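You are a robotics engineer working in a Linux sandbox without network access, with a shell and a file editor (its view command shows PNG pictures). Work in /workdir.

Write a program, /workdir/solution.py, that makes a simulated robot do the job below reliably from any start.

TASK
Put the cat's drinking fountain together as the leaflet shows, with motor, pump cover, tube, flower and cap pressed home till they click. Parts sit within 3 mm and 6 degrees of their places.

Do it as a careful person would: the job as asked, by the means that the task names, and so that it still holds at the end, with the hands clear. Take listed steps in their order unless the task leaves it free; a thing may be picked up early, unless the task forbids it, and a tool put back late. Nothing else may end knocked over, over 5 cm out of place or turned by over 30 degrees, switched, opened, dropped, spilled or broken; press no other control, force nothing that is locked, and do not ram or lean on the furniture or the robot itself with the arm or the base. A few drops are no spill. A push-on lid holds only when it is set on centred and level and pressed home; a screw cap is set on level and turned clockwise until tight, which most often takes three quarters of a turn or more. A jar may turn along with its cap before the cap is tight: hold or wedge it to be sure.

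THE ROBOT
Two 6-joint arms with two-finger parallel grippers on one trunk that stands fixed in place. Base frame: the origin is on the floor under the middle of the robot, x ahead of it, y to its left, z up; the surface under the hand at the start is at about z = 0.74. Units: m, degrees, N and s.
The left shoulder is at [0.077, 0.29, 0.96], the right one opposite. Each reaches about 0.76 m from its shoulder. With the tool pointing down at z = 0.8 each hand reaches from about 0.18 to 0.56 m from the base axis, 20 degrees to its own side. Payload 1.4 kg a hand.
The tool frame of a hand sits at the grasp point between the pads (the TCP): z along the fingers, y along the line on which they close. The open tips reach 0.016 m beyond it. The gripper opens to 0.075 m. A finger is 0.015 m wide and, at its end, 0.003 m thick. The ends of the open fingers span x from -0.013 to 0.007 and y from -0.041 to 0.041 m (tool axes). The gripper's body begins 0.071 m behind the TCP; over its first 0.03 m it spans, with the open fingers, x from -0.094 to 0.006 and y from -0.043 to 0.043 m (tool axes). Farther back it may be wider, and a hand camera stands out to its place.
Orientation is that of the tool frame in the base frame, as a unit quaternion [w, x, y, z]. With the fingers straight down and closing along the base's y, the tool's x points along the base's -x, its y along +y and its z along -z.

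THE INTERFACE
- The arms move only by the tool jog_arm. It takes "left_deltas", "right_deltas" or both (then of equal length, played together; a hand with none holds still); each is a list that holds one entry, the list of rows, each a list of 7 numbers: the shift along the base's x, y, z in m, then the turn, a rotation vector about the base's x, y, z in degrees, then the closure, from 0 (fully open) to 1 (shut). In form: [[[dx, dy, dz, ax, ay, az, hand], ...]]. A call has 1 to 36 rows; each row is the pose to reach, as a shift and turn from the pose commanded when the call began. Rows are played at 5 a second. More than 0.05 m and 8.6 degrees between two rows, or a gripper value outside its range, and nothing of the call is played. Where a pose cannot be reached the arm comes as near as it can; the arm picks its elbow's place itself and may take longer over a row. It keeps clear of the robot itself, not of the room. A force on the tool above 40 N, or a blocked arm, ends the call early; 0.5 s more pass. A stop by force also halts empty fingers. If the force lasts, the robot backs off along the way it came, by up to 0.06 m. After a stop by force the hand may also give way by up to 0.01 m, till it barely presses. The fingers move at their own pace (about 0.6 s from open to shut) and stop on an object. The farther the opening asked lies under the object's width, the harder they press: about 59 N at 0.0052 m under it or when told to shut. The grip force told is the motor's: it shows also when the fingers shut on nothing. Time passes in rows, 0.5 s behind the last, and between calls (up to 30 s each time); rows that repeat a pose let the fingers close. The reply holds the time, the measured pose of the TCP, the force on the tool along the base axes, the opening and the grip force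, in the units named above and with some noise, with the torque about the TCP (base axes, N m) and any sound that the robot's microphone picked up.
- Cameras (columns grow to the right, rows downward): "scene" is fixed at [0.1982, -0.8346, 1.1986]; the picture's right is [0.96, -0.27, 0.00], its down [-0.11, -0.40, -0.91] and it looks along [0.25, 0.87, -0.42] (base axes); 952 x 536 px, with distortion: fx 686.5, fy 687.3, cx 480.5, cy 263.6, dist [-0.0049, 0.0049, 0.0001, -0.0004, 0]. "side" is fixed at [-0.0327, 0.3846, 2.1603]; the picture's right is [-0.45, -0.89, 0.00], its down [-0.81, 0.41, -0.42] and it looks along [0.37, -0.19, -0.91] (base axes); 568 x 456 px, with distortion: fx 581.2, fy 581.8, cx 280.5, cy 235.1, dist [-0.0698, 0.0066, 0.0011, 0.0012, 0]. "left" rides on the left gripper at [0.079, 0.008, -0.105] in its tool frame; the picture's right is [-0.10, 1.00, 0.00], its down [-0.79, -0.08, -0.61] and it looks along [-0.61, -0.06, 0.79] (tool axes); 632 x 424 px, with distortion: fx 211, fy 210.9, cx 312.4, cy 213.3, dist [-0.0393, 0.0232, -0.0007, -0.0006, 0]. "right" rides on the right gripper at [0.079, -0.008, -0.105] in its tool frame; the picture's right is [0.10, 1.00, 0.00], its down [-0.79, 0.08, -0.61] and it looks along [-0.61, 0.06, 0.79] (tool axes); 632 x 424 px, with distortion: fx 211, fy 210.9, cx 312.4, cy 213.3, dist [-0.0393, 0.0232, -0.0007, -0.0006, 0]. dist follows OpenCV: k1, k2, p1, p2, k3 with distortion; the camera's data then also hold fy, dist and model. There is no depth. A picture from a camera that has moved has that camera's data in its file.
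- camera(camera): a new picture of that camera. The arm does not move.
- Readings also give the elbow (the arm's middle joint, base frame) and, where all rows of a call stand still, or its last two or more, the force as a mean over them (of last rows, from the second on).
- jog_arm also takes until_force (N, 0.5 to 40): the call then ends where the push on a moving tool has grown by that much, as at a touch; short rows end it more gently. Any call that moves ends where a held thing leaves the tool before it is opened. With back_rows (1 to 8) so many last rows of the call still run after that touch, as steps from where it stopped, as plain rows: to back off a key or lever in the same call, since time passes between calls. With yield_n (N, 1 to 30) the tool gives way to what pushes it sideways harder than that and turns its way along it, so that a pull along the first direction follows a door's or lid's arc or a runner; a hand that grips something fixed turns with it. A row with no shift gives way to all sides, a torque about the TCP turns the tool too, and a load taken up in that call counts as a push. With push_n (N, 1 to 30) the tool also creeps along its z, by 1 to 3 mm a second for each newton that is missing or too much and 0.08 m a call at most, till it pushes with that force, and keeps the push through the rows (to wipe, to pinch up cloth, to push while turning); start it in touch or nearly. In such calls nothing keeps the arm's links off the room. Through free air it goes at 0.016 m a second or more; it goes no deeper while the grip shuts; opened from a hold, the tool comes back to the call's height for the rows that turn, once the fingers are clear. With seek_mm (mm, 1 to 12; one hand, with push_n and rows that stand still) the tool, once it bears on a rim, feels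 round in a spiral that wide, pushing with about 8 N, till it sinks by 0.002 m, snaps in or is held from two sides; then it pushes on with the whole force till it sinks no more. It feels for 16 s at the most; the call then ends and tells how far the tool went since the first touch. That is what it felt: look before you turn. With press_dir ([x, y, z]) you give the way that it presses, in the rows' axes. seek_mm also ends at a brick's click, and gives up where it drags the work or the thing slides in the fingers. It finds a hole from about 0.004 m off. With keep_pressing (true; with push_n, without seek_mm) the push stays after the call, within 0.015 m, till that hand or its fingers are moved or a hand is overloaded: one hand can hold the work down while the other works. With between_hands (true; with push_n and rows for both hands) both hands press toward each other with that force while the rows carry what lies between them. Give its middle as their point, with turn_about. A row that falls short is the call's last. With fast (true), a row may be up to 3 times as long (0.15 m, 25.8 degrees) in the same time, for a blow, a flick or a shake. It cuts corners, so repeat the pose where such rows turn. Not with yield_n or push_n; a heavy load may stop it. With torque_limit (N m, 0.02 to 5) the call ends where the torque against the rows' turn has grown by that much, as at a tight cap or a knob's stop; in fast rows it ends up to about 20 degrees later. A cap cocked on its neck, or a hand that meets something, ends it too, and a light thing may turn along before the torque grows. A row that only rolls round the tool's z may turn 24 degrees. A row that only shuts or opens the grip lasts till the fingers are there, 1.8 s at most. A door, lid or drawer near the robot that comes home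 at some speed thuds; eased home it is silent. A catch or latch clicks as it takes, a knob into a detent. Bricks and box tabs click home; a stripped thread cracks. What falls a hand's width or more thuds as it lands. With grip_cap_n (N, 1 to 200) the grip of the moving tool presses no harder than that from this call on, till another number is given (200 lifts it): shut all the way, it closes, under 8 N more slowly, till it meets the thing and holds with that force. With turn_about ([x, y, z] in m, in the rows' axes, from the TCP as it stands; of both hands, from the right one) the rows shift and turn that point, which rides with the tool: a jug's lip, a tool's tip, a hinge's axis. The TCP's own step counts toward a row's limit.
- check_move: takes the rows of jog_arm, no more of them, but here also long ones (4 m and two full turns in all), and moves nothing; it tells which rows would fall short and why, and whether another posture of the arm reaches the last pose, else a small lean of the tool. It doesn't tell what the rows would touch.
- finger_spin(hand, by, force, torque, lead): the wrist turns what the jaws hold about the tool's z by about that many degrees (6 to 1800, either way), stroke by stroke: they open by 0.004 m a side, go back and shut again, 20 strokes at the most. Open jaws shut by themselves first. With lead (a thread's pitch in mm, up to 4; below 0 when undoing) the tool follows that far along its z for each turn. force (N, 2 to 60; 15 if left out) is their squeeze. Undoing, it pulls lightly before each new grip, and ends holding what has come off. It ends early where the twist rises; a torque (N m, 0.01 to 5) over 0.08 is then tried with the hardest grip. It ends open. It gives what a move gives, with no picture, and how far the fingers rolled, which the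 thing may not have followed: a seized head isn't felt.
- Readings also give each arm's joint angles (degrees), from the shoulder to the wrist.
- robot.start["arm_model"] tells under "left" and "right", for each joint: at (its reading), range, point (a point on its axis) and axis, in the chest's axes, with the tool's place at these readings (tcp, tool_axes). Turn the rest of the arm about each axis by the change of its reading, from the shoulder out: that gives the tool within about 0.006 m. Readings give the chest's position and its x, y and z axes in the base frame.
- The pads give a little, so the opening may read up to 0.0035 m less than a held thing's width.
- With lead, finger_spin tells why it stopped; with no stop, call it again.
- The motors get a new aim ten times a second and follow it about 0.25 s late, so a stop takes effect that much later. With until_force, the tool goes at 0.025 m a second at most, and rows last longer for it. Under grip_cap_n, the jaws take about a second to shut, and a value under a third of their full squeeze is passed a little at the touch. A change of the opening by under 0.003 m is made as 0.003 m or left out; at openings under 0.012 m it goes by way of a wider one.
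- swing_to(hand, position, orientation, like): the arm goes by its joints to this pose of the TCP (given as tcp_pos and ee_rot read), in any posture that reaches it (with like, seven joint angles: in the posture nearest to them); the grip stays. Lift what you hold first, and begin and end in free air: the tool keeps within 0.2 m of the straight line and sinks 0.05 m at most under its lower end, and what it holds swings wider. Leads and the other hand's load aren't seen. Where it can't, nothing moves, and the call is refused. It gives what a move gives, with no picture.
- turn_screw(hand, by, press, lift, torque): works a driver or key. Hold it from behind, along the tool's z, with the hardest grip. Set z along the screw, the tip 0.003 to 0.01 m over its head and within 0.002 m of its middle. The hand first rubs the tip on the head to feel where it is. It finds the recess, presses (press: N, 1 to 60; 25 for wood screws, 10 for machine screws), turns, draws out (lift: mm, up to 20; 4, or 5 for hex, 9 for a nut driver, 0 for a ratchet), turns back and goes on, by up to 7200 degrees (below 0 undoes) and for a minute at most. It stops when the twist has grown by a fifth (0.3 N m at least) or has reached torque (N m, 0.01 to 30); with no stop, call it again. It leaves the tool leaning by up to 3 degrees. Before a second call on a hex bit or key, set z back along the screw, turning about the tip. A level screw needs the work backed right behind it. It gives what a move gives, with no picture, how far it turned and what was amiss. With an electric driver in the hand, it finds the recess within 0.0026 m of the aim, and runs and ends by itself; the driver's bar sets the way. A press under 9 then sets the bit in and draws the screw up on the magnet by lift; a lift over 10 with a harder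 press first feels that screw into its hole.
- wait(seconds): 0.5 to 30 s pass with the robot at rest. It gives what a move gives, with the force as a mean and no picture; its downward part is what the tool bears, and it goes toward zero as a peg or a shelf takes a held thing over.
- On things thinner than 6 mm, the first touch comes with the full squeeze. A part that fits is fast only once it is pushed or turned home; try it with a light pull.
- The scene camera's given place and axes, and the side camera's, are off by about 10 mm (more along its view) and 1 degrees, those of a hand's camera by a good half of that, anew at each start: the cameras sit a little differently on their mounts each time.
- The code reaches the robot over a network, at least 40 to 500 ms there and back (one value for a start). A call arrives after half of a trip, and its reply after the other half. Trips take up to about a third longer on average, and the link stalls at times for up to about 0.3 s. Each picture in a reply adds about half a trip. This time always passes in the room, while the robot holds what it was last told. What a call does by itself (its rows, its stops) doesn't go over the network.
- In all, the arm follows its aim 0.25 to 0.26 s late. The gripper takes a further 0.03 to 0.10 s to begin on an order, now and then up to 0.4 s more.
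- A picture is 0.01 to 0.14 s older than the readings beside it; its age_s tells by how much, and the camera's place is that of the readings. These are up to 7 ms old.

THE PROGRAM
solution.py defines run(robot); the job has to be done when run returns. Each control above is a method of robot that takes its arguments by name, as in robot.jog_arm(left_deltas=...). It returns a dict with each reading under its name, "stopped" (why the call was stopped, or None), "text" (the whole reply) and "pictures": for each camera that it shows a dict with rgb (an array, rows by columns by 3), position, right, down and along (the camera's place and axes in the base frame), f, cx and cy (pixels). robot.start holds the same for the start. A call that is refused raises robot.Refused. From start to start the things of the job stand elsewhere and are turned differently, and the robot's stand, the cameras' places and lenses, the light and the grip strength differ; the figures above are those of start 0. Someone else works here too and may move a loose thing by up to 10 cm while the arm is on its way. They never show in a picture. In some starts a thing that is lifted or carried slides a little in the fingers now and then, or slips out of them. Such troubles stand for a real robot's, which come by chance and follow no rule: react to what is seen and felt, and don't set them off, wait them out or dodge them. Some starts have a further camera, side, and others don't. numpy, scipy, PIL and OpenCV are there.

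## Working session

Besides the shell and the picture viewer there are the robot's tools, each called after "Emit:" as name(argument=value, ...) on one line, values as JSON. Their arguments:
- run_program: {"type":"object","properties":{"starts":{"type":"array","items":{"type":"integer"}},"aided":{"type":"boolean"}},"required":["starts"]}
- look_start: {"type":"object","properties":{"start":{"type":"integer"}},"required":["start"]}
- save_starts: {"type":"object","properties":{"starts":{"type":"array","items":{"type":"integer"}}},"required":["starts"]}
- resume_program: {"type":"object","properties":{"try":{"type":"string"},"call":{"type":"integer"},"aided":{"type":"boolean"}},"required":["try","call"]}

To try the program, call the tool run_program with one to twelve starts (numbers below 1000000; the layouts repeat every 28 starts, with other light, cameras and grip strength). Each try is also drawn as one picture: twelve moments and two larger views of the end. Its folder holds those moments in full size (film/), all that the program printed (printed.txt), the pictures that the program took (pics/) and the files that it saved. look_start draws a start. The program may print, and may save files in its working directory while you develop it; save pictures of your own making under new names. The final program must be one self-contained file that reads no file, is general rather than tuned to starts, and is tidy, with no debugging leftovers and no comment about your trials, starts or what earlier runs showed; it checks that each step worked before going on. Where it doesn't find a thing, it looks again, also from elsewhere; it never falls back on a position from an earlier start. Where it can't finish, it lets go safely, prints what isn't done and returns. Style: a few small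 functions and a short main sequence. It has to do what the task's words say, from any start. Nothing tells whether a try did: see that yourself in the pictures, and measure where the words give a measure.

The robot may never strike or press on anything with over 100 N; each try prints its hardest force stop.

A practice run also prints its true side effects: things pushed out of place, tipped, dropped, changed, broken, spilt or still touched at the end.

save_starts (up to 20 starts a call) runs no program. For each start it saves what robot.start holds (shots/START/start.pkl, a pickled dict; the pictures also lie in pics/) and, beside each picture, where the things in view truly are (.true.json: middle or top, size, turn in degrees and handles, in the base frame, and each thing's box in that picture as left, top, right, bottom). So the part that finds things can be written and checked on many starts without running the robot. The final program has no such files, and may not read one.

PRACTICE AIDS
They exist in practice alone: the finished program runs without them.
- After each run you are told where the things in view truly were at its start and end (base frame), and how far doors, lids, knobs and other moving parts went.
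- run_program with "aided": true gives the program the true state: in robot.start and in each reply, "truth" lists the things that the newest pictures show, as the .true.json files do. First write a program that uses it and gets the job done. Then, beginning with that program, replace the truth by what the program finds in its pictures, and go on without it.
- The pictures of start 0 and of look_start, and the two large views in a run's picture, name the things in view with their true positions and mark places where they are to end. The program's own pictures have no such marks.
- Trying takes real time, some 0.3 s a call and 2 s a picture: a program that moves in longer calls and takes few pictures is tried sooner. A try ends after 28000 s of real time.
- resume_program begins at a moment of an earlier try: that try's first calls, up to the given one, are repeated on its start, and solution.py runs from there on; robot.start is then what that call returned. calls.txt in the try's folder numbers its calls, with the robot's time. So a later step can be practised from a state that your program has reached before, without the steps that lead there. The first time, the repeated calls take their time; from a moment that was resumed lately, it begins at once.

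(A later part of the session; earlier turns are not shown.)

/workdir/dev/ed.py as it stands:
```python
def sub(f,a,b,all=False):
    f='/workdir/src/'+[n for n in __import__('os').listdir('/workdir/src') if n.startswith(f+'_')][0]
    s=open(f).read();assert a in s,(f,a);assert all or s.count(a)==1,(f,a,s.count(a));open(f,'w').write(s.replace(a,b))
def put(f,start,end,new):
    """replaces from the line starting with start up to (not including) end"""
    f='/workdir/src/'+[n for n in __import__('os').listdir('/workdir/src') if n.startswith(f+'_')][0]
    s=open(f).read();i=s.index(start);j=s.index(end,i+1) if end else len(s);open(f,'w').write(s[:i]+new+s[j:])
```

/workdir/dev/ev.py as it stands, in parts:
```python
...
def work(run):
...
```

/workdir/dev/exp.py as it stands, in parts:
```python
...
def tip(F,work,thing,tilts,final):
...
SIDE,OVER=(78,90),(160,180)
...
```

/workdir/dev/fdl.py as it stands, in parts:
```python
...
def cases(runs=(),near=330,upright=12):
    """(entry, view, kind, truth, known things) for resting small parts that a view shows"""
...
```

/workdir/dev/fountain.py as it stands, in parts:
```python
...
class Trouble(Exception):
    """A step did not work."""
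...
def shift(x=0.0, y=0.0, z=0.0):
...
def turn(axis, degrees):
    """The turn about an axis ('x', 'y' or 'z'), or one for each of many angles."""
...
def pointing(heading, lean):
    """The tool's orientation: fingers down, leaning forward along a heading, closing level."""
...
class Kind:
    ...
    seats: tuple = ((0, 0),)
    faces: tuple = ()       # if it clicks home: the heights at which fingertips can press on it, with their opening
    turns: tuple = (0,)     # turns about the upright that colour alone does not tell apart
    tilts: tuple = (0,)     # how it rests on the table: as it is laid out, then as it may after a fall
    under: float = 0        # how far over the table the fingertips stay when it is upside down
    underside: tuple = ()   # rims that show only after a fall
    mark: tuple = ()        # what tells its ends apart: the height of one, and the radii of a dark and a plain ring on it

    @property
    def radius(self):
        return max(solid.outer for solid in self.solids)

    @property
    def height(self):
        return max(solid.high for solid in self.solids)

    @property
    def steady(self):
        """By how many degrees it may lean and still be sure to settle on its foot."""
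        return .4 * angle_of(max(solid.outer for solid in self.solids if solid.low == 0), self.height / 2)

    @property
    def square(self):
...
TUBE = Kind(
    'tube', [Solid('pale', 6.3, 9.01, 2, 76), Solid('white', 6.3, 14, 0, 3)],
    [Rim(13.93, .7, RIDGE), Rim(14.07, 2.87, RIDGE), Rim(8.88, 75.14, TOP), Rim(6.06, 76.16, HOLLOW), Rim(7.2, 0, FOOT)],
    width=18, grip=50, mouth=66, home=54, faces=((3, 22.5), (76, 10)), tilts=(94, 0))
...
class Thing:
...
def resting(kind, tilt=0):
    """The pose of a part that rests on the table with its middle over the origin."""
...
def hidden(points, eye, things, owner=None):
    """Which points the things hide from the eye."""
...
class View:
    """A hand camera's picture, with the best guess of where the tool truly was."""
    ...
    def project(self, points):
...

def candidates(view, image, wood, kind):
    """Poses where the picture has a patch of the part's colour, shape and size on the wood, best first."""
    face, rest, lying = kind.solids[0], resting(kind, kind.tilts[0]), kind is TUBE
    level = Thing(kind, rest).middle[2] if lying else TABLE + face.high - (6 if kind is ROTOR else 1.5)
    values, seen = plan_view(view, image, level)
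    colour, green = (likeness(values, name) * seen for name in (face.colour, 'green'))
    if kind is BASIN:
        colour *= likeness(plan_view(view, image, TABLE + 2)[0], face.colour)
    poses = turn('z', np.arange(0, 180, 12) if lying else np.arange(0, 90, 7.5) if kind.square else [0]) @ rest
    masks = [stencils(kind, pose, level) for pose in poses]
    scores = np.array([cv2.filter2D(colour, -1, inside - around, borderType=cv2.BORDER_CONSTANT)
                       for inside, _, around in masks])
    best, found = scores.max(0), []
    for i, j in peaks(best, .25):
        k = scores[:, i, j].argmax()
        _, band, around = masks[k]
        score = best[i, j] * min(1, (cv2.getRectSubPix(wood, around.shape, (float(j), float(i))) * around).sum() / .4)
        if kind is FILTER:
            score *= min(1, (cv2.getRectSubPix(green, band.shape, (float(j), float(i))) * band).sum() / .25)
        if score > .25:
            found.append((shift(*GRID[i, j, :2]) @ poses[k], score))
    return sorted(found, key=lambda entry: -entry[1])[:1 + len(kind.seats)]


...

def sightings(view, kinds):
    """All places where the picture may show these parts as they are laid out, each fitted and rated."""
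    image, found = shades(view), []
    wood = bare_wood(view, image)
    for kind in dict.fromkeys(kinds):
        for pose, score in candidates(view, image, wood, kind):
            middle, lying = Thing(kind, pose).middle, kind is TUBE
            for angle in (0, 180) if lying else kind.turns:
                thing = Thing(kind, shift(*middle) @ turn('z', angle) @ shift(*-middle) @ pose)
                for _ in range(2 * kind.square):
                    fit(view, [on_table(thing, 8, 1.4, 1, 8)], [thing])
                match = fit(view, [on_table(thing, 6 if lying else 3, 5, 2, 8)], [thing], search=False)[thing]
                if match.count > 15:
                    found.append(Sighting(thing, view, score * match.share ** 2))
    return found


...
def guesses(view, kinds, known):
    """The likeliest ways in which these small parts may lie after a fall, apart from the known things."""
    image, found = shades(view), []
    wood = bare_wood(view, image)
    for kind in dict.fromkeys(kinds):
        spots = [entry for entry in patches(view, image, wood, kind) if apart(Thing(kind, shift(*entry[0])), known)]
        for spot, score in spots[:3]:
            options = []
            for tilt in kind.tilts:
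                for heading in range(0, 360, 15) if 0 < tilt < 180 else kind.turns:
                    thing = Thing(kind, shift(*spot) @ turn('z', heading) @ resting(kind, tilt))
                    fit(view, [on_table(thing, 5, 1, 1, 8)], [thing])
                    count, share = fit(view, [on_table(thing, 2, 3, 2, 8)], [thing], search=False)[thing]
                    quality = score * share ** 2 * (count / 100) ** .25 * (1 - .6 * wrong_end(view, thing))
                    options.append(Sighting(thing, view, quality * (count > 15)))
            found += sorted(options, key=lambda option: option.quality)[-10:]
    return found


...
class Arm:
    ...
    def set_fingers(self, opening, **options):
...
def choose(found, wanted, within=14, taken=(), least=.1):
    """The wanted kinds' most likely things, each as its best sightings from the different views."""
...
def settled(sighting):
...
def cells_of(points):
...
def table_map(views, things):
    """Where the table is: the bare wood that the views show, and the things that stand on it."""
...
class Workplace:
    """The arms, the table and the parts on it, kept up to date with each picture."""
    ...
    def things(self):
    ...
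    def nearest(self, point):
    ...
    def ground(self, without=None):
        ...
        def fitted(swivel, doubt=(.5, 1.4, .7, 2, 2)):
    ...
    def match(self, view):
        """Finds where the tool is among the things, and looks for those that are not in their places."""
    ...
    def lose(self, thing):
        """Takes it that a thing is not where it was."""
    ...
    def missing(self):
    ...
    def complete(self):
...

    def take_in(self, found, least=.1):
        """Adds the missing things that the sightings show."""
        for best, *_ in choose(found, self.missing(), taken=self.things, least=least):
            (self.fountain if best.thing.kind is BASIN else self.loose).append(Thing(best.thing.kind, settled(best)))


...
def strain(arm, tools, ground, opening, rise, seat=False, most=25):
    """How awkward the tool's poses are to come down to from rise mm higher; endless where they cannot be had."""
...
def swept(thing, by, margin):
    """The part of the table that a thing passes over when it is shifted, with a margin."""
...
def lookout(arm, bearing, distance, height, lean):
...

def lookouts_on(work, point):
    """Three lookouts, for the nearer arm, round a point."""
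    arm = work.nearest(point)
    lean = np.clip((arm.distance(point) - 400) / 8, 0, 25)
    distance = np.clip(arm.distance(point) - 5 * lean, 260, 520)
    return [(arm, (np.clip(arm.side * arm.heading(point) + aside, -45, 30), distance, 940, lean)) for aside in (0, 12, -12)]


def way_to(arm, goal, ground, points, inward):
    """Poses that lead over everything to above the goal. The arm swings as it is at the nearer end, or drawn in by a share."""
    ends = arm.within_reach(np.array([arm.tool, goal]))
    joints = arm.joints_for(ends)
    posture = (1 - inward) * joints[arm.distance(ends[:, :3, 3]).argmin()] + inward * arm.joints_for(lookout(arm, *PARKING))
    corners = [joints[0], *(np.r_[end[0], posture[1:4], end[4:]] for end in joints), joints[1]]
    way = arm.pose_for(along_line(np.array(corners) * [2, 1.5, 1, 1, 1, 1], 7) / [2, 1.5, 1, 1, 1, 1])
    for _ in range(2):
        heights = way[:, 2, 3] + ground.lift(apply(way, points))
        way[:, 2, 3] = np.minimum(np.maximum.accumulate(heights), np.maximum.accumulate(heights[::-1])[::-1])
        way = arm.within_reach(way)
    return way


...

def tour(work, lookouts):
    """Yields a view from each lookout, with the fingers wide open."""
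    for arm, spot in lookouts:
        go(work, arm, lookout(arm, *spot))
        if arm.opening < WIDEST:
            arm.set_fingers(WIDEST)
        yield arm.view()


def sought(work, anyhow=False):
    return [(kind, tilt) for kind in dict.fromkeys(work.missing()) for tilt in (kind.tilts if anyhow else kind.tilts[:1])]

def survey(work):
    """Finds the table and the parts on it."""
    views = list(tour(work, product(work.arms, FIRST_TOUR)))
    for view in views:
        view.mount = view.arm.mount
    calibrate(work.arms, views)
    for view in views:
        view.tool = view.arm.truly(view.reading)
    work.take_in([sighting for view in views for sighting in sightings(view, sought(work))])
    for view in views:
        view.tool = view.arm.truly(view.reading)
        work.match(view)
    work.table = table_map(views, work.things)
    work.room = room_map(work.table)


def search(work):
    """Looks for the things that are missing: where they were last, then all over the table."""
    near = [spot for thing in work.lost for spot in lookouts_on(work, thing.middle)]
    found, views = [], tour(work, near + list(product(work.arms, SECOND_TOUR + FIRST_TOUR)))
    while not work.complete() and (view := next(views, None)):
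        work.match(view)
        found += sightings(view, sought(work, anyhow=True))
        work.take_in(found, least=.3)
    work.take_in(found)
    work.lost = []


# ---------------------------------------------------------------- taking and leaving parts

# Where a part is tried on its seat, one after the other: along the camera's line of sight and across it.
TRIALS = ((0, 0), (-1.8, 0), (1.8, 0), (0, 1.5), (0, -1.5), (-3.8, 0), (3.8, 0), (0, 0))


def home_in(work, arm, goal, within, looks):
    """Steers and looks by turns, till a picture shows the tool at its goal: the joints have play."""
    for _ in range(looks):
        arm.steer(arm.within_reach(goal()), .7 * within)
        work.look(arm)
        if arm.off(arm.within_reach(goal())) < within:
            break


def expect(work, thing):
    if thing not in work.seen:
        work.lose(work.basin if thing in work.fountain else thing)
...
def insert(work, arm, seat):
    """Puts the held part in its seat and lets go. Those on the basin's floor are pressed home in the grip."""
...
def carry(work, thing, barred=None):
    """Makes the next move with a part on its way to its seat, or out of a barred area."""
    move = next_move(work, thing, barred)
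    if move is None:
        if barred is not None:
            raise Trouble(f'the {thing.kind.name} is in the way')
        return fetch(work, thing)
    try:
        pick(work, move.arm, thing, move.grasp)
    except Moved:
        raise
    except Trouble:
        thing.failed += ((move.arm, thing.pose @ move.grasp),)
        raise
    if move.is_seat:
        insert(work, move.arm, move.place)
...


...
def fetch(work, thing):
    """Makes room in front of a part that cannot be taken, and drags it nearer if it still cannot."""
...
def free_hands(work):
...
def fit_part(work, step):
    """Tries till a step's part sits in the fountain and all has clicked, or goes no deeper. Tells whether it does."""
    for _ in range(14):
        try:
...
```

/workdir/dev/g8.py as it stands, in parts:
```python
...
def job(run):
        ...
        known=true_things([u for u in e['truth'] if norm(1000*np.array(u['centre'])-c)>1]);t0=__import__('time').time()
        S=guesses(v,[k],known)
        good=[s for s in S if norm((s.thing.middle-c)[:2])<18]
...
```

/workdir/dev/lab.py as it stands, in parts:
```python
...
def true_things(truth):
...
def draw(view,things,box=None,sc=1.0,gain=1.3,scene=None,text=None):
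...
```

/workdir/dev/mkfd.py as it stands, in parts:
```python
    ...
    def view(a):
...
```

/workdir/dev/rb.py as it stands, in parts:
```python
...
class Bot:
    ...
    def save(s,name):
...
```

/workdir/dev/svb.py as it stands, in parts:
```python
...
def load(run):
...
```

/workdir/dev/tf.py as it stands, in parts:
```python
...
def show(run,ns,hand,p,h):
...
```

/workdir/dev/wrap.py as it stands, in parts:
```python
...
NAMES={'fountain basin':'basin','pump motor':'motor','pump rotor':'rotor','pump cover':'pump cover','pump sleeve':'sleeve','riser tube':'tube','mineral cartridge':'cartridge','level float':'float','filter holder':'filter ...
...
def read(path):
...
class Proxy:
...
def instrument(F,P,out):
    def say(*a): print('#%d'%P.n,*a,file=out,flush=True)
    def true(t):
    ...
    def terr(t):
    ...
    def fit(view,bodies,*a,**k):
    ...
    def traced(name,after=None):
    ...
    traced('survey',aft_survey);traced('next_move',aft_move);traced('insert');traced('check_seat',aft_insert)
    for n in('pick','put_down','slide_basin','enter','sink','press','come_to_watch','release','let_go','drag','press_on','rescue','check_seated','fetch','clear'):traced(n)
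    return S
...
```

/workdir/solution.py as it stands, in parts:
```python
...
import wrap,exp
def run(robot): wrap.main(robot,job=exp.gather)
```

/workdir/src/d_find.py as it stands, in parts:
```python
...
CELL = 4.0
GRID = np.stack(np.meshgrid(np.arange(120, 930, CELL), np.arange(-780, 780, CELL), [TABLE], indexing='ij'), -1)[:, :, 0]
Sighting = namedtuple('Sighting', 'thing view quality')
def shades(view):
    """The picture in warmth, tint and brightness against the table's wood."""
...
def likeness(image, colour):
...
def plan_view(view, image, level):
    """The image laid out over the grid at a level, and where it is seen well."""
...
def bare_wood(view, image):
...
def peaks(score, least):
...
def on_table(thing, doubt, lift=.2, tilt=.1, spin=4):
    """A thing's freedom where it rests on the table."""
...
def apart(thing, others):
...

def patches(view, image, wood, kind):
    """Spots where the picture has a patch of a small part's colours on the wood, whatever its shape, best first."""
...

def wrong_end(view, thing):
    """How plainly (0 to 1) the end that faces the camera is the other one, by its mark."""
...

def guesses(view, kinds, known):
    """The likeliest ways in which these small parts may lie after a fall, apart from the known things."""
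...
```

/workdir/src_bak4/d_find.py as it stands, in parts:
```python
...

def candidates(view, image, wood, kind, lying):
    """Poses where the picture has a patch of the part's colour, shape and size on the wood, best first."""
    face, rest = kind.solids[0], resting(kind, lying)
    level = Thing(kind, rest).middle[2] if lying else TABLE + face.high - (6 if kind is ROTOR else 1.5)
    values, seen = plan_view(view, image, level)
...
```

```bash
cd /workdir/dev; cat > /tmp/e1.py <<'E'
from ed import *
put('d','def patches(','def wrong_end(','''def patches(view, image, wood, kind, known):
    """Spots where the picture has a patch of a small part's colours on the wood that is no known thing, best first."""
    level = TABLE + 1.5 * min(kind.radius, kind.height / 2)
    values, seen = plan_view(view, image, level)
    colour = np.float32(np.max([likeness(values, solid.colour) for solid in kind.solids], 0) * seen)
    box = (2 * int((kind.radius + kind.height / 2) / CELL) + 1,) * 2
    score = cv2.GaussianBlur(colour, (0, 0), kind.radius / CELL / 2) - cv2.blur(colour, box)
    score *= np.minimum(cv2.blur(np.float32(wood), box) / .4, 1)
    cells = tuple(peaks(score, .1).T)
    behind = view.eye + (raised_to(GRID[cells], level) - view.eye) * (TABLE - view.eye[2]) / (level - view.eye[2])
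    found = zip(GRID[cells][:, :2], score[cells] / .3, hidden(behind, view.eye, known))
    return sorted(((spot, score) for spot, score, covered in found if not covered and apart(Thing(kind, shift(*spot)), known)),
                  key=lambda entry: -entry[1])


'''.replace('raised_to(GRID[cells], level)','GRID[cells] + [0, 0, level - TABLE]').replace('(GRID[cells] + [0, 0, level - TABLE] - view.eye)','(GRID[cells] + [0, 0, level - TABLE] - view.eye)'))
put('d','def guesses(',None,'''def guesses(view, kinds, known, area):
    """The likeliest ways in which these small parts may lie in an area after a fall, apart from the known things."""
    image, found = shades(view), []
    wood = bare_wood(view, image)
    for kind in dict.fromkeys(kinds):
        for spot, score in [entry for entry in patches(view, image, wood, kind, known) if area[cells_of(entry[0])]][:3]:
            options = []
            for tilt in kind.tilts:
                for heading in range(0, 360, 15) if 0 < tilt < 180 else kind.turns:
                    thing = Thing(kind, shift(*spot) @ turn('z', heading) @ resting(kind, tilt))
                    fit(view, [on_table(thing, 5, 1, 1, 8)], [thing])
                    count, share = fit(view, [on_table(thing, 2, 3, 2, 8)], [thing], search=False)[thing]
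                    quality = min(score, 1) * share ** 2 * (count / 100) ** .25 * (1 - .6 * wrong_end(view, thing))
                    options.append(Sighting(thing, view, quality * (count > 15)))
            found += sorted(options, key=lambda option: option.quality)[-10:]
    return found
''')
E
PYTHONPATH=.:$PYTHONPATH python /tmp/e1.py; tail -5 ../src/d_find.py; python - <<'E'
import sys;sys.path.insert(0,'/workdir/dev')
from fdl import *
for f in sorted(glob.glob('fd/*.pkl')):
    L=list(wrap.read(f));print(f,len(L),L[0].keys() if f.endswith('0.pkl') else '')
print(L[0].keys(), [u['name'] for u in L[0]['truth']])
E
cat mkfd.py; ls ../runs | tail -30
```

```text
                    count, share = fit(view, [on_table(thing, 2, 3, 2, 8)], [thing], search=False)[thing]
                    quality = min(score, 1) * share ** 2 * (count / 100) ** .25 * (1 - .6 * wrong_end(view, thing))
                    options.append(Sighting(thing, view, quality * (count > 15)))
            found += sorted(options, key=lambda option: option.quality)[-10:]
    return found
fd/027_start55.pkl 151 
fd/028_start58.pkl 144 
fd/029_start79.pkl 157 
fd/030_start63.pkl 90 
fd/030_start74.pkl 98 
fd/030_start75.pkl 93 
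fd/030_start81.pkl 53 
fd/032_start45.pkl 99 
fd/032_start46.pkl 88 
fd/032_start47.pkl 108 
fd/032_start57.pkl 84 
dict_keys(['run', 'n', 'hand', 'pic', 'width', 'truth', 'held', 'mount', 'tool', 'seen']) ['fountain basin', 'pump rotor', 'pump sleeve', 'level float', 'mineral cartridge', 'filter holder', 'carbon filter', 'carbon filter', 'carbon filter', 'carbon filter', 'drinking dish', 'pump motor', 'pump cover', 'riser tube', 'flower spout', 'bubbler cap']
# replays runs and stores every matched view with the truth: fd/RUN.pkl
import sys,os,types,pickle
os.environ.setdefault('OMP_NUM_THREADS','1');os.environ.setdefault('OPENBLAS_NUM_THREADS','1')
import numpy as np,wrap
from multiprocessing import Pool
def job(run):
    F=types.ModuleType('used');sys.modules['used']=F;exec(open('/workdir/runs/%s/used.txt'%run).read(),F.__dict__)
    P=wrap.Proxy(None,'/workdir/runs/%s/log.pkl'%run,None,None);out=open('fd/%s.pkl'%run,'wb');_view=F.Arm.view;_m=F.Workplace.match;F.print=lambda *a:0
    def view(a):
        v=_view(a);pic=dict(P.o['pictures'][a.hand]);pic['rgb']=np.asarray(pic['rgb'],np.uint8);v.rec=dict(run=run,n=P.n,hand=a.hand,pic=pic,width=a.width,truth=P.o.get('truth') or [],held=a.held and a.held.kind.name);return v
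    def match(w,v):
        _m(w,v)
        if v.rec['held'] is None:pickle.dump(dict(v.rec,mount=v.mount,tool=v.tool,seen=len(w.seen)),out)
    F.Arm.view=view;F.Workplace.match=match
    try:
        if run[:3] in('032',):__import__('exp').gather(F,P)
        else:F.run(P)
    except BaseException as e:print(run,P.n,repr(e)[:80])
def raw(run):
    # runs whose script is gone: poses from the readings, anchored later by the truth
    import fountain as F
    P=wrap.Proxy(None,'/workdir/runs/%s/log.pkl'%run,None,None);w=F.Workplace(P);F.survey(w);out=open('fd/%s.pkl'%run,'wb')
    for name,kw,o in P.old:
        P.n+=1
        if name=='jog_arm':
            a=w.arms['right_deltas' in kw];a.reply=o
        if name=='camera':
            a=w.arms[kw['camera']=='right'];pic=dict(o['pictures'][a.hand]);pic['rgb']=np.asarray(pic['rgb'],np.uint8)
            v=F.View(pic,a.tool,a.mount);v.blank_out(a.tool,a.width);v.arm,v.reading=a,a.reading;tr=o.get('truth') or []
            for t in list(w.loose):
                if not any(wrap.NAMES.get(u['name'])==t.kind.name and u['tilt']<3+93*(t.kind is F.TUBE) and np.linalg.norm(1000*np.array(u['centre'])-t.middle)<14 for u in tr):w.loose.remove(t)
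            w.match(v)
            pickle.dump(dict(run=run,n=P.n,hand=a.hand,pic=pic,width=a.width,truth=tr,held=None,mount=a.mount,tool=v.tool,seen=len(w.seen)),out)
def any_(run):(raw if run[:3]=='030' else job)(run)
if __name__=='__main__':os.makedirs('fd',exist_ok=True);Pool(2,maxtasksperchild=1).map(any_,sys.argv[1:],1)
027_start49
027_start55
028_start56
028_start58
028_start62
028_start63
028_start67
028_start69
028_start71
028_start73
029_start74
029_start75
029_start76
029_start78
029_start79
029_start80
029_start81
029_start82
030_start63
030_start74
030_start75
030_start81
031_start100
031_start101
031_start102
031_start103
032_start45
032_start46
032_start47
032_start57
```

```bash
cd /workdir/dev; cat >> fdl.py <<'E'
def table_of(run):
    f='fd/%s.table.npy'%run
    if not os.path.exists(f):
        L=list(wrap.read('fd/%s.pkl'%run));L=sorted(L,key=lambda e:-e['tool'][2,3])[:24]
        np.save(f,table_map([View(e['pic'],e['tool'].copy(),e['mount'],e['width']) for e in L],true_things(L[0]['truth'])))
    return np.load(f)
E
sed -i 's/S=guesses(v,\[k\],known)/S=guesses(v,[k],known,table_of(run))/' g8.py; time python g8.py 215 400 | cut -c1-260
```

```text
(' cover', 0) 4 q [0.78, 0.83, 0.88, 0.89] tilt ok 4 false [(0.39, '81', 91), (0.33, '45', 5), (0.42, '47', 5), (0.59, '57', 20)] 2.9s
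(' cover', 90) 3 q [0.67, 0.69, 0.72, 0.89] tilt ok 3 false [(0.45, '47', 219)] 1.5s
(' cover', 141) 8 q [0.63, 0.67, 0.73, 0.82] tilt ok 8 false [(0.35, '45', 330), (0.29, '47', 246), (0.39, '47', 255), (0.44, '47', 330)] 2.3s
('cap', 0) 5 q [0.63, 0.68, 0.71, 0.72] tilt ok 5 false [] 0.5s
('cap', 90) 12 q [0.39, 0.56, 0.63, 0.79] tilt ok 11 false [] 0.3s
('cap', 180) 9 q [0.57, 0.73, 0.78, 0.8] tilt ok 9 false [] 0.3s
('filter', 0) 12 q [0.43, 0.58, 0.66, 0.81] tilt ok 12 false [(0.4, '58', 565), (0.46, '79', 18), (0.68, '75', 106), (0.56, '45', 20)] 1.1s
('filter', 90) 14 q [0.14, 0.51, 0.71, 0.83] tilt ok 14 false [(0.45, '45', 291), (0.48, '45', 320), (0.67, '45', 323), (0.35, '45', 356)] 1.1s
('filter', 180) 6 q [0.79, 0.81, 0.84, 0.93] tilt ok 6 false [(0.53, '74', 209)] 0.9s
('float', 0) 5 q [0.79, 0.79, 0.81, 0.84] tilt ok 5 false [] 0.5s
('flower', 0) 6 q [0.67, 0.67, 0.74, 0.77] tilt ok 6 false [(0.34, '58', 18), (0.27, '45', 16), (0.31, '46', 18), (0.39, '47', 20)] 1.2s
('flower', 47) 6 q [0.51, 0.59, 0.62, 0.67] tilt ok 6 false [(0.28, '74', 309), (0.28, '74', 313)] 1.2s
('motor', 0) 2 q [0.77, 0.8, 0.85, 0.89] tilt ok 2 false [] 1.7s
('motor', 90) 13 q [0.56, 0.7, 0.78, 0.86] tilt ok 13 false [(0.27, '75', 227), (0.41, '46', 115)] 1.1s
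('motor', 180) 18 q [0.0, 0.19, 0.58, 0.74] tilt ok 14 false [(0.28, '46', 189), (0.32, '46', 308), (0.27, '46', 314), (0.35, '46', 320)] 1.0s
('rotor', 0) 5 q [0.0, 0.45, 0.72, 0.93] tilt ok 4 false [(0.35, '81', 104), (0.29, '45', 185), (0.34, '46', 22)] 0.9s
('rotor', 74) 23 q [0.41, 0.53, 0.69, 0.74] tilt ok 23 false [(0.32, '74', 257), (0.37, '74', 309), (0.37, '74', 311), (0.43, '74', 313)] 1.0s
('sleeve', 0) 2 q [0.16, 0.35, 0.64, 0.93] tilt ok 1 false [(0.38, '63', 171)] 0.8s
('sleeve', 90) 1 q [0.83, 0.83, 0.83, 0.83] tilt ok 1 false [] 0.4s
('tridge', 0) 2 q [0.6, 0.62, 0.67, 0.71] tilt ok 1 false [] 1.1s
('tridge', 90) 13 q [0.6, 0.62, 0.72, 0.86] tilt ok 13 false [(0.32, '58', 289), (0.3, '58', 318), (0.26, '45', 410)] 1.0s
('tridge', 180) 12 q [0.41, 0.68, 0.74, 0.79] tilt ok 12 false [] 1.0s
('tube', 94) 1 q [0.0, 0.0, 0.0, 0.0] tilt ok 0 false [(0.3, '74', 301)] 1.3s
real	1m47.925s
user	3m6.777s
sys	0m0.733s
```

```bash
cd /workdir/dev; cat > g9.py <<'E'
# pictures of misses and false guesses
from fdl import *
from multiprocessing import Pool
def job(run):
  out=[]
  for e,v,k,t,c,d in cases([run],400,25):
    if d<215 or k not in(COVER,FILTER,MOTOR,ROTOR,SLEEVE):continue
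    known=true_things([u for u in e['truth'] if norm(1000*np.array(u['centre'])-c)>1])
    S=guesses(v,[k],known,table_of(run))
    good=max([s for s in S if norm((s.thing.middle-c)[:2])<18],key=lambda s:s.quality,default=None)
    bad=max([s for s in S if norm((s.thing.middle-c)[:2])>=18 and apart(s.thing,known)],key=lambda s:s.quality,default=None)
    def crop(p,things,text):
        u=v.project(p[None])[0];return draw(v,things,(u[0]-40,u[1]-40,u[0]+40,u[1]+40),2,text=text)[:160,:160]
    pad=lambda im:cv2.copyMakeBorder(im,0,160-im.shape[0],0,160-im.shape[1],0)
    if good is None or good.quality<.3:out.append(pad(crop(c,[good.thing] if good else [],'MISS %s%d %.2f'%(k.name[-5:],t,good.quality if good else 0))))
    if bad and bad.quality>.42:out.append(pad(crop(bad.thing.middle,[bad.thing],'F %s%d %.2f %d'%(k.name[-5:],bad.thing.tilt,bad.quality,norm(bad.thing.middle-c)))))
  return out
if __name__=='__main__':
    ims=sum(Pool(2).map(job,[f[3:-4] for f in sorted(glob.glob('fd/*.pkl'))],1),[])[:32];ims+=[ims[0]*0]*(-len(ims)%8)
    cv2.imwrite('/workdir/v/a.png',np.vstack([np.hstack(ims[i:i+8]) for i in range(0,len(ims),8)]))
E
python g9.py
```

```text
(no output)
```

View /workdir/v/a.png

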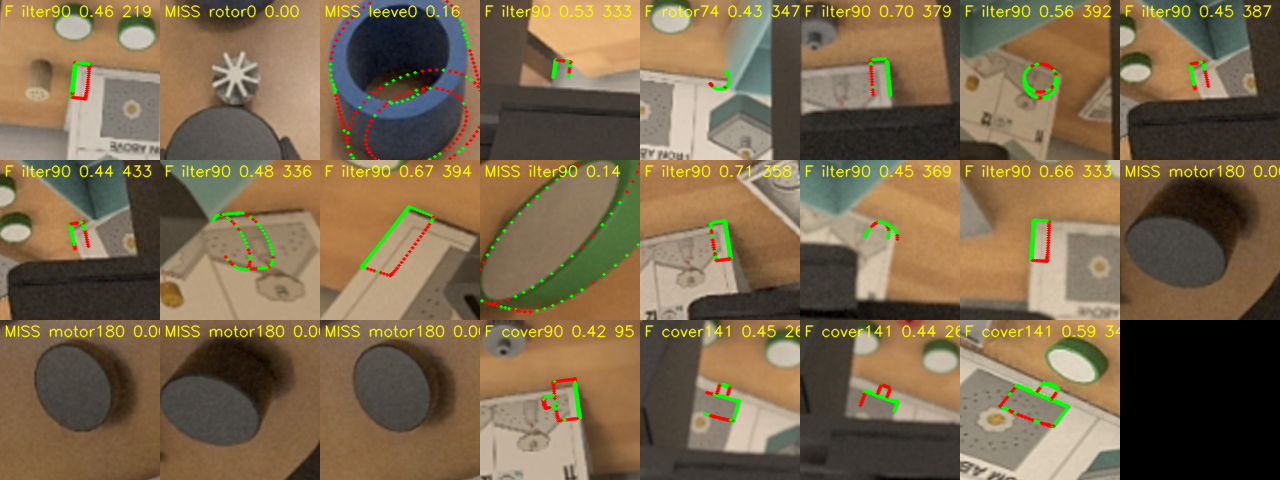

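```bash
cd /workdir/dev; cat > /tmp/e2.py <<'E'
from ed import *
sub('b','''    @property
    def square(self):''','''    @property
    def tumbles(self):
        """Whether it may come to rest another way up than it is laid out and fitted."""
        return self.tilts[0] == 0 and len(self.tilts) > 1

    @property
    def square(self):''')
put('d','def candidates(','    level = Thing(kind, rest)','''def candidates(view, image, wood, kind, lying):
    """Poses where the picture has a patch of the part's colour, shape and size on the wood, best first."""
    face, rest = kind.solids[0], resting(kind, kind.tilts[0] * lying)
''')
put('d','def sightings(','            for angle in (0, 180)','''def sightings(view, kinds):
    """All places where the picture may show these parts upright or as they are laid out, each fitted and rated."""
    image, found = shades(view), []
    wood = bare_wood(view, image)
    for kind, lying in dict.fromkeys((kind, tilt > 0) for kind in kinds for tilt in (kind.tilts[0], 0)):
        for pose, score in candidates(view, image, wood, kind, lying):
            middle = Thing(kind, pose).middle
''')
put('d','def patches(','def wrong_end(','''def patches(view, image, wood, kind, known):
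    """Spots where the picture has a patch of a small part's colour on the wood that is no known thing, best first."""
    level = TABLE + 1.5 * min(kind.radius, kind.height / 2)
    values, seen = plan_view(view, image, level)
    colour = np.float32(likeness(values, max(kind.solids, key=lambda solid: solid.outer).colour) * seen)
    box = (2 * int((kind.radius + kind.height / 2) / CELL) + 1,) * 2
    score = cv2.GaussianBlur(colour, (0, 0), kind.radius / CELL / 2) - cv2.blur(colour, box)
    score *= np.minimum(cv2.blur(np.float32(wood), box) / .4, 1)
    cells = tuple(peaks(score, .1).T)
    sights = GRID[cells] + [0, 0, level - TABLE] - view.eye
    covered = hidden(view.eye + sights * (TABLE - view.eye[2]) / sights[:, 2:], view.eye, known)
    found = sorted(zip(GRID[cells][~covered, :2], score[cells][~covered] / .3), key=lambda entry: -entry[1])
    return [(spot, min(score, 1)) for spot, score in found if apart(Thing(kind, shift(*spot)), known)]


''')
sub('d',"min(score, 1) * share ** 2","score * share ** 2")
sub('d','''    for kind in dict.fromkeys(kinds):
        for spot, score in [entry''','''    for kind in dict.fromkeys(kind for kind in kinds if kind.tumbles):
        for spot, score in [entry''')
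sub('d',"these small parts may lie","these parts may lie")
put('h','    def take_in(',None,'''    def take_in(self, found, least=.1, doubtful=False):
        """Adds the missing things that the sightings show."""
        for best, *_ in choose(found, self.missing(), taken=self.things, least=least):
            thing = Thing(best.thing.kind, settled(best), doubtful=doubtful and best.thing.kind.tumbles)
            (self.fountain if thing.kind is BASIN else self.loose).append(thing)
''')
put('j','def lookouts_on(','def way_to(','''def lookouts_at(work, spots):
    return [(arm, lookout(arm, *spot)) for arm in work.arms for spot in spots]


def lookouts_round(work, point):
    """Three lookouts, for the nearer arm, round a point."""
    arm = work.nearest(point)
    lean = np.clip((arm.distance(point) - 400) / 8, 0, 25)
    distance = np.clip(arm.distance(point) - 5 * lean, 260, 520)
    return [(arm, lookout(arm, np.clip(arm.side * arm.heading(point) + aside, -45, 30), distance, 940, lean))
            for aside in (0, 12, -12)]


def lookouts_close_to(work, point):
    """Three lookouts, for the nearer arm, that show a point closely and from different sides."""
    arm = work.nearest(point)
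    for roll in (0, 60, -60):
        tools = shift(*point) @ pointing(arm.heading(point), np.arange(45, -1, -5)) @ turn('z', roll) @ shift(25, 0, -80)
        yield arm, tools[strain(arm, tools, work.ground(), WIDEST, 20, most=np.inf).argmin()]


''')
put('j','def tour(','def survey(','''def tour(work, lookouts):
    """Yields a view from each lookout, with the fingers wide open."""
    for arm, pose in lookouts:
        go(work, arm, pose)
        if arm.opening < WIDEST:
            arm.set_fingers(WIDEST)
        yield arm.view()


''')
sub('j','tour(work, product(work.arms, FIRST_TOUR))','tour(work, lookouts_at(work, FIRST_TOUR))')
sub('j','sightings(view, sought(work))','sightings(view, work.missing())')
put('j','def search(','# ---------------------------------------------------------------- taking and leaving','''def search(work):
    """Looks for the things that are missing: where they were last, then all over the table."""
    near = [spot for thing in work.lost for spot in lookouts_round(work, thing.middle)]
    found, views = [], tour(work, near + lookouts_at(work, SECOND_TOUR + FIRST_TOUR))
    while not work.complete() and (view := next(views, None)):
        work.match(view)
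        found += sightings(view, work.missing()) + guesses(view, work.missing(), work.things, work.table)
        work.take_in(found, least=.5, doubtful=True)
    work.take_in(found, doubtful=True)
    work.lost = []


def examine(work, thing):
    """Finds from close by which way up a part lies that may have fallen."""
    found, nearby = [], swept(thing, 0, 70)
    work.lose(thing)
    for view in tour(work, lookouts_close_to(work, thing.middle)):
        work.match(view)
        found += guesses(view, [thing.kind], work.things, nearby)
    if choose(found, [thing.kind], taken=work.things, least=.3):
        work.take_in(found, least=.3)
    elif thing.tilt == 0:
        work.loose.append(Thing(thing.kind, thing.pose))
    else:
        raise Trouble(f'the {thing.kind.name} is not where it was')
    work.lost.remove(thing)


''')
sub('k','''    search(work)
    things =''','''    search(work)
    for thing in [thing for thing in work.loose if thing.doubtful]:
        examine(work, thing)
    things =''')
sub('k','''        return fetch(work, thing)
    try:''','''        return fetch(work, thing)
    thing.doubtful = thing.kind.tumbles and thing.tilt > 0
    try:''')
sub('k','range(14)','range(20)')
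E
PYTHONPATH=.:$PYTHONPATH python /tmp/e2.py; python -c "import lab"; python g8.py 215 400 | cut -c1-200; cat mock.py | head -60
```

```text
(' cover', 0) 4 q [0.78, 0.83, 0.88, 0.89] tilt ok 4 false [(0.39, '81', 91), (0.33, '45', 5), (0.42, '47', 5), (0.59, '57', 20)] 2.6s
(' cover', 90) 3 q [0.67, 0.69, 0.72, 0.89] tilt ok 3 false [(0.45, '47', 219)] 1.4s
(' cover', 141) 8 q [0.63, 0.67, 0.73, 0.82] tilt ok 8 false [(0.35, '45', 330), (0.29, '47', 246), (0.39, '47', 255), (0.44, '47', 330)] 2.2s
('cap', 0) 5 q [0.63, 0.68, 0.71, 0.72] tilt ok 5 false [] 0.3s
('cap', 90) 12 q [0.39, 0.56, 0.62, 0.79] tilt ok 11 false [] 0.3s
('cap', 180) 9 q [0.57, 0.73, 0.78, 0.8] tilt ok 9 false [] 0.3s
('filter', 0) 12 q [0.24, 0.44, 0.56, 0.72] tilt ok 12 false [(0.28, '58', 565)] 0.4s
('filter', 90) 14 q [0.09, 0.41, 0.68, 0.81] tilt ok 12 false [] 0.4s
('filter', 180) 6 q [0.79, 0.81, 0.84, 0.93] tilt ok 6 false [] 0.4s
('float', 0) 5 q [0.79, 0.79, 0.81, 0.84] tilt ok 5 false [] 0.3s
('flower', 0) 6 q [0.67, 0.67, 0.74, 0.77] tilt ok 6 false [(0.34, '58', 18), (0.27, '45', 16), (0.31, '46', 18), (0.38, '47', 20)] 1.2s
('flower', 47) 6 q [0.51, 0.58, 0.61, 0.67] tilt ok 6 false [(0.27, '74', 309), (0.28, '74', 313)] 1.1s
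('motor', 0) 2 q [0.77, 0.8, 0.85, 0.89] tilt ok 2 false [] 1.1s
('motor', 90) 13 q [0.56, 0.7, 0.78, 0.86] tilt ok 13 false [(0.27, '75', 227), (0.41, '46', 115)] 1.0s
('motor', 180) 18 q [0.0, 0.19, 0.58, 0.74] tilt ok 14 false [(0.28, '46', 189), (0.32, '46', 308), (0.27, '46', 314), (0.35, '46', 320)] 0.9s
('rotor', 0) 5 q [0.0, 0.45, 0.72, 0.93] tilt ok 4 false [(0.35, '81', 104)] 1.0s
('rotor', 74) 23 q [0.0, 0.53, 0.68, 0.73] tilt ok 22 false [(0.36, '74', 257), (0.36, '74', 307), (0.34, '74', 309), (0.37, '74', 311)] 0.9s
('sleeve', 0) 2 q [0.16, 0.35, 0.64, 0.93] tilt ok 1 false [(0.38, '63', 171)] 0.8s
('sleeve', 90) 1 q [0.83, 0.83, 0.83, 0.83] tilt ok 1 false [] 0.4s
('tridge', 0) 2 q [0.6, 0.62, 0.67, 0.71] tilt ok 1 false [] 1.0s
('tridge', 90) 13 q [0.6, 0.62, 0.72, 0.86] tilt ok 13 false [(0.32, '58', 289), (0.3, '58', 318), (0.26, '45', 410)] 0.9s
('tridge', 180) 12 q [0.41, 0.67, 0.74, 0.79] tilt ok 12 false [] 1.1s
('tube', 94) 1 q [0.0, 0.0, 0.0, 0.0] tilt ok 0 false [] 0.0s
# logic-only dry run: ideal arm, no pictures
from t11 import *
import wrap,io,random
class R:
    Refused=RuntimeError
    def __init__(s,st):s.start=st;s.o={k:v for k,v in st.items() if k!='pictures'};s.o['text']='';s.w=None;s.depth=0
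    def camera(s,camera):return dict(s.o,text='')
    def jog_arm(s,**kw):
        h='left' if 'left_deltas' in kw else 'right';rows=np.array(kw[h+'_deltas'][0]);a=s.w.arms[h=='right'];assert len(rows)<=36
        d=np.diff(np.r_[np.zeros((1,7)),rows],axis=0);assert norm(d[:,:3],axis=1).max()<.05
        T=stepped(reading(s.o,h),rows[-1,:6]*[1000,1000,1000,1,1,1]);o=s.o=dict(s.o,text='',stopped=None)
        o[h+'_tcp_pos']=T[:3,3]/1000;o[h+'_ee_rot']=Rotation.from_matrix(T[:3,:3]).as_quat(scalar_first=True)
        tip=apply(T,np.array([0,0,PAD]));near=[t for t in s.w.things if norm(apply(t.pose,np.array([0,0,t.kind.grip+7]))-tip)<12]
        o[h+'_width']=max(75*(1-rows[-1,6]),a.held.kind.width-1.5 if a.held else near[0].kind.width-1.5 if near else 0)/1000
        st=__import__('inspect').stack(0)
        if any(f.function=='press' for f in st) and not any(f.function=='press_on' and f.frame.f_locals['thing'].kind is F.CARTRIDGE for f in st):o['text']='heard: snap'
        return o
def look(w,arm,pushed=False):
    w.seen=list(w.things);arm.held_share=1
    if arm.held:arm.held.pose=arm.tool@arm.grip
    return types.SimpleNamespace(eye=arm.tool[:3,3]+100)
for i in map(int,sys.argv[1:]):
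    w=world(i);r=R(w.arms[0].robot.start);r.w=w;P=wrap.Proxy(r,out=None)
    if i==int(sys.argv[1]):
        F.Workplace.look=look;F.fit=lambda v,b,*a,**k:{t:Match(50,1) for x in b for t in x.things};F.survey=lambda w:None;F.search=lambda w:None;W=F.Workplace
        wrap.instrument(F,P,open('mock.txt','w'))
    for a in w.arms:a.robot=P
    F.Workplace=lambda robot:w
    for k in w.missing():w.loose.append(Thing(k,free_places(w,Thing(k,w.basin.pose),w.ground(),[0])[0]))
    t0=time.time();F.run(P);print(i,P.n,'calls %.0fs'%(time.time()-t0))
    F.Workplace=W
```

```bash
cd /workdir/dev; cat > /tmp/e3.py <<'E'
from ed import *
put('j','    if choose(found, [thing.kind], taken=work.things, least=.3):','# ---------------------------------------------------------------- taking and leaving','''    if chosen := choose(found, [thing.kind], taken=work.things, least=.3):
        thing.pose = settled(chosen[0][0])
    elif thing.tilt > 0:
        raise Trouble(f'the {thing.kind.name} is not where it was')
    thing.doubtful, thing.misses = False, 0
    work.lost.remove(thing)
    work.loose.append(thing)


''')
E
PYTHONPATH=.:$PYTHONPATH python /tmp/e3.py; cat > sv2.py <<'E'
# replays the survey of logged runs
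from lab import *
import wrap
from multiprocessing import Pool
def job(f):
    P=wrap.Proxy(None,f,None,None);w=F.Workplace(P);tk=F.Workplace.take_in;S={}
    def take(s,found,**k):S['f']=found;tk(s,found,**k)
    F.Workplace.take_in=take
    try:F.survey(w)
    except BaseException as e:return f,repr(e)
    finally:F.Workplace.take_in=tk
    q={t:sum(s.quality**2 for s in g) for t in (0,94) for g in choose([s for s in S['f'] if s.thing.kind is TUBE and s.thing.tilt==t],[TUBE],least=0)}
    return f.split('/')[-2],[k.name for k in w.missing()],[t.tilt for t in w.loose if t.kind is TUBE],{k:round(float(v),2) for k,v in q.items()}
if __name__=='__main__':
    for r in Pool(2).imap(job,sorted(glob.glob('/workdir/runs/02[6-9]*/log.pkl'))):print(*r)
E
time python sv2.py; df -h /workdir | tail -1
```

```text
026_start21 [] [94] {0: 0.0, 94: 1.13}
026_start26 [] [94] {0: 0.01, 94: 2.38}
026_start27 [] [94] {0: 0.0, 94: 0.84}
026_start29 [] [94] {0: 0.01, 94: 1.98}
026_start37 [] [94] {0: 0.01, 94: 1.62}
026_start42 [] [94] {0: 0.01, 94: 1.18}
026_start44 [] [94] {0: 0.01, 94: 1.54}
026_start55 [] [94] {0: 0.0, 94: 1.1}
027_start21 [] [94] {0: 0.0, 94: 1.13}
027_start44 [] [94] {0: 0.0, 94: 1.29}
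027_start49 [] [94] {0: 0.0, 94: 1.9}
027_start55 [] [94] {0: 0.0, 94: 0.72}
028_start56 [] [94] {0: 0.01, 94: 1.24}
028_start58 [] [94] {0: 0.0, 94: 1.78}
028_start62 [] [94] {0: 0.01, 94: 1.6}
028_start63 [] [94] {0: 0.01, 94: 1.73}
028_start67 [] [94] {0: 0.0, 94: 1.84}
028_start69 [] [94] {0: 0.0, 94: 1.68}
028_start71 [] [94] {0: 0.01, 94: 1.18}
028_start73 [] [94] {0: 0.0, 94: 1.8}
029_start74 [] [94] {0: 0.0, 94: 1.48}
029_start75 [] [94] {0: 0.06, 94: 0.55}
029_start76 [] [94] {0: 0.01, 94: 1.21}
029_start78 [] [94] {0: 0.01, 94: 1.24}
029_start79 [] [94] {0: 0.0, 94: 1.48}
029_start80 [] [94] {0: 0.01, 94: 1.15}
029_start81 [] [94] {0: 0.01, 94: 1.91}
029_start82 [] [94] {0: 0.01, 94: 3.14}
/dev/vda        252G   28G   54G  35% /
real	5m11.783s
user	10m7.335s
sys	0m2.464s
```

```bash
cd /workdir/dev; cat >> exp.py <<'E'
def stock(F,work):
    F.free_hands(work);F.search(work)
    for t in [t for t in work.loose if t.doubtful]:F.examine(work,t)
def truth(F,P,kind):
    import wrap
    return [(u['tilt'],[round(1000*x) for x in u['centre']]) for u in P.truth if wrap.NAMES.get(u['name'])==kind.name and (u['tilt']>3 or kind is not F.FILTER)]
def righting(F,P):
    work=F.Workplace(P);F.survey(work);F.search(work);n=int(os.getcwd().split('start')[-1])
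    A=[(F.CAP,[SIDE,OVER]),(F.MOTOR,[SIDE,OVER]),(F.COVER,[SIDE,(130,145,170)]),(F.FILTER,[SIDE,OVER]),(F.ROTOR,[(60,74)])]
    B=[(F.CARTRIDGE,[SIDE,OVER]),(F.FLOWER,[(50,70)]),(F.SLEEVE,[SIDE]),(F.FLOAT,[SIDE]),(F.ROTOR,[(60,74),(165,180)]),(F.FLOWER,[(50,70),(110,130)])]
    for kind,stages in (A,B)[n%2]:
        try:
            for tilts in stages:
                stock(F,work)
                if kind not in [t.kind for t in work.loose]:break
                thing=min((t for t in work.loose if t.kind is kind),key=lambda t:work.nearest(t.middle).distance(t.middle)-1000*(t.tilt>0))
                try:tip(F,work,thing,tilts,0)
                except F.Trouble as e:print('upset',kind.name,e);F.free_hands(work)
                if thing in work.loose:work.lose(thing)
        except F.Trouble as e:print('prep',e)
        said=[];n0=P.n
        for k in range(12):
            try:
                stock(F,work)
                if not said:said.append('true %s'%truth(F,P,kind))
                bad=[t for t in work.loose if t.kind.tumbles and t.tilt]
                said.append('%s'%[t.tilt for t in bad])
                if not bad:break
                F.carry(work,bad[0])
            except F.Trouble as e:said.append(str(e))
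        print(kind.name,'#%d-%d'%(n0,P.n),*said,'=>',truth(F,P,kind),[k.name for k in work.missing()])
        if work.missing():break
E
cat > /tmp/e4.py <<'E'
s=open('wrap.py').read()
s=s.replace("for n in('pick',","traced('examine',lambda r,w,t:say(' examined',t.kind.name,t.tilt,'true',true(t) and true(t)['tilt'],terr(t)));traced('search')\n    for n in('pick',")
open('wrap.py','w').write(s)
E
python /tmp/e4.py; cat ../solution.py; sed -i 's/exp.gather/exp.righting/' ../solution.py; python -c "import lab"; python mock.py 0 3
```

```text
import sys
sys.path.insert(0,'/workdir/dev')
import wrap,exp
def run(robot): wrap.main(robot,job=exp.gather)
The fountain is put together.
0 430 calls 20s
The fountain is put together.
3 473 calls 32s
```

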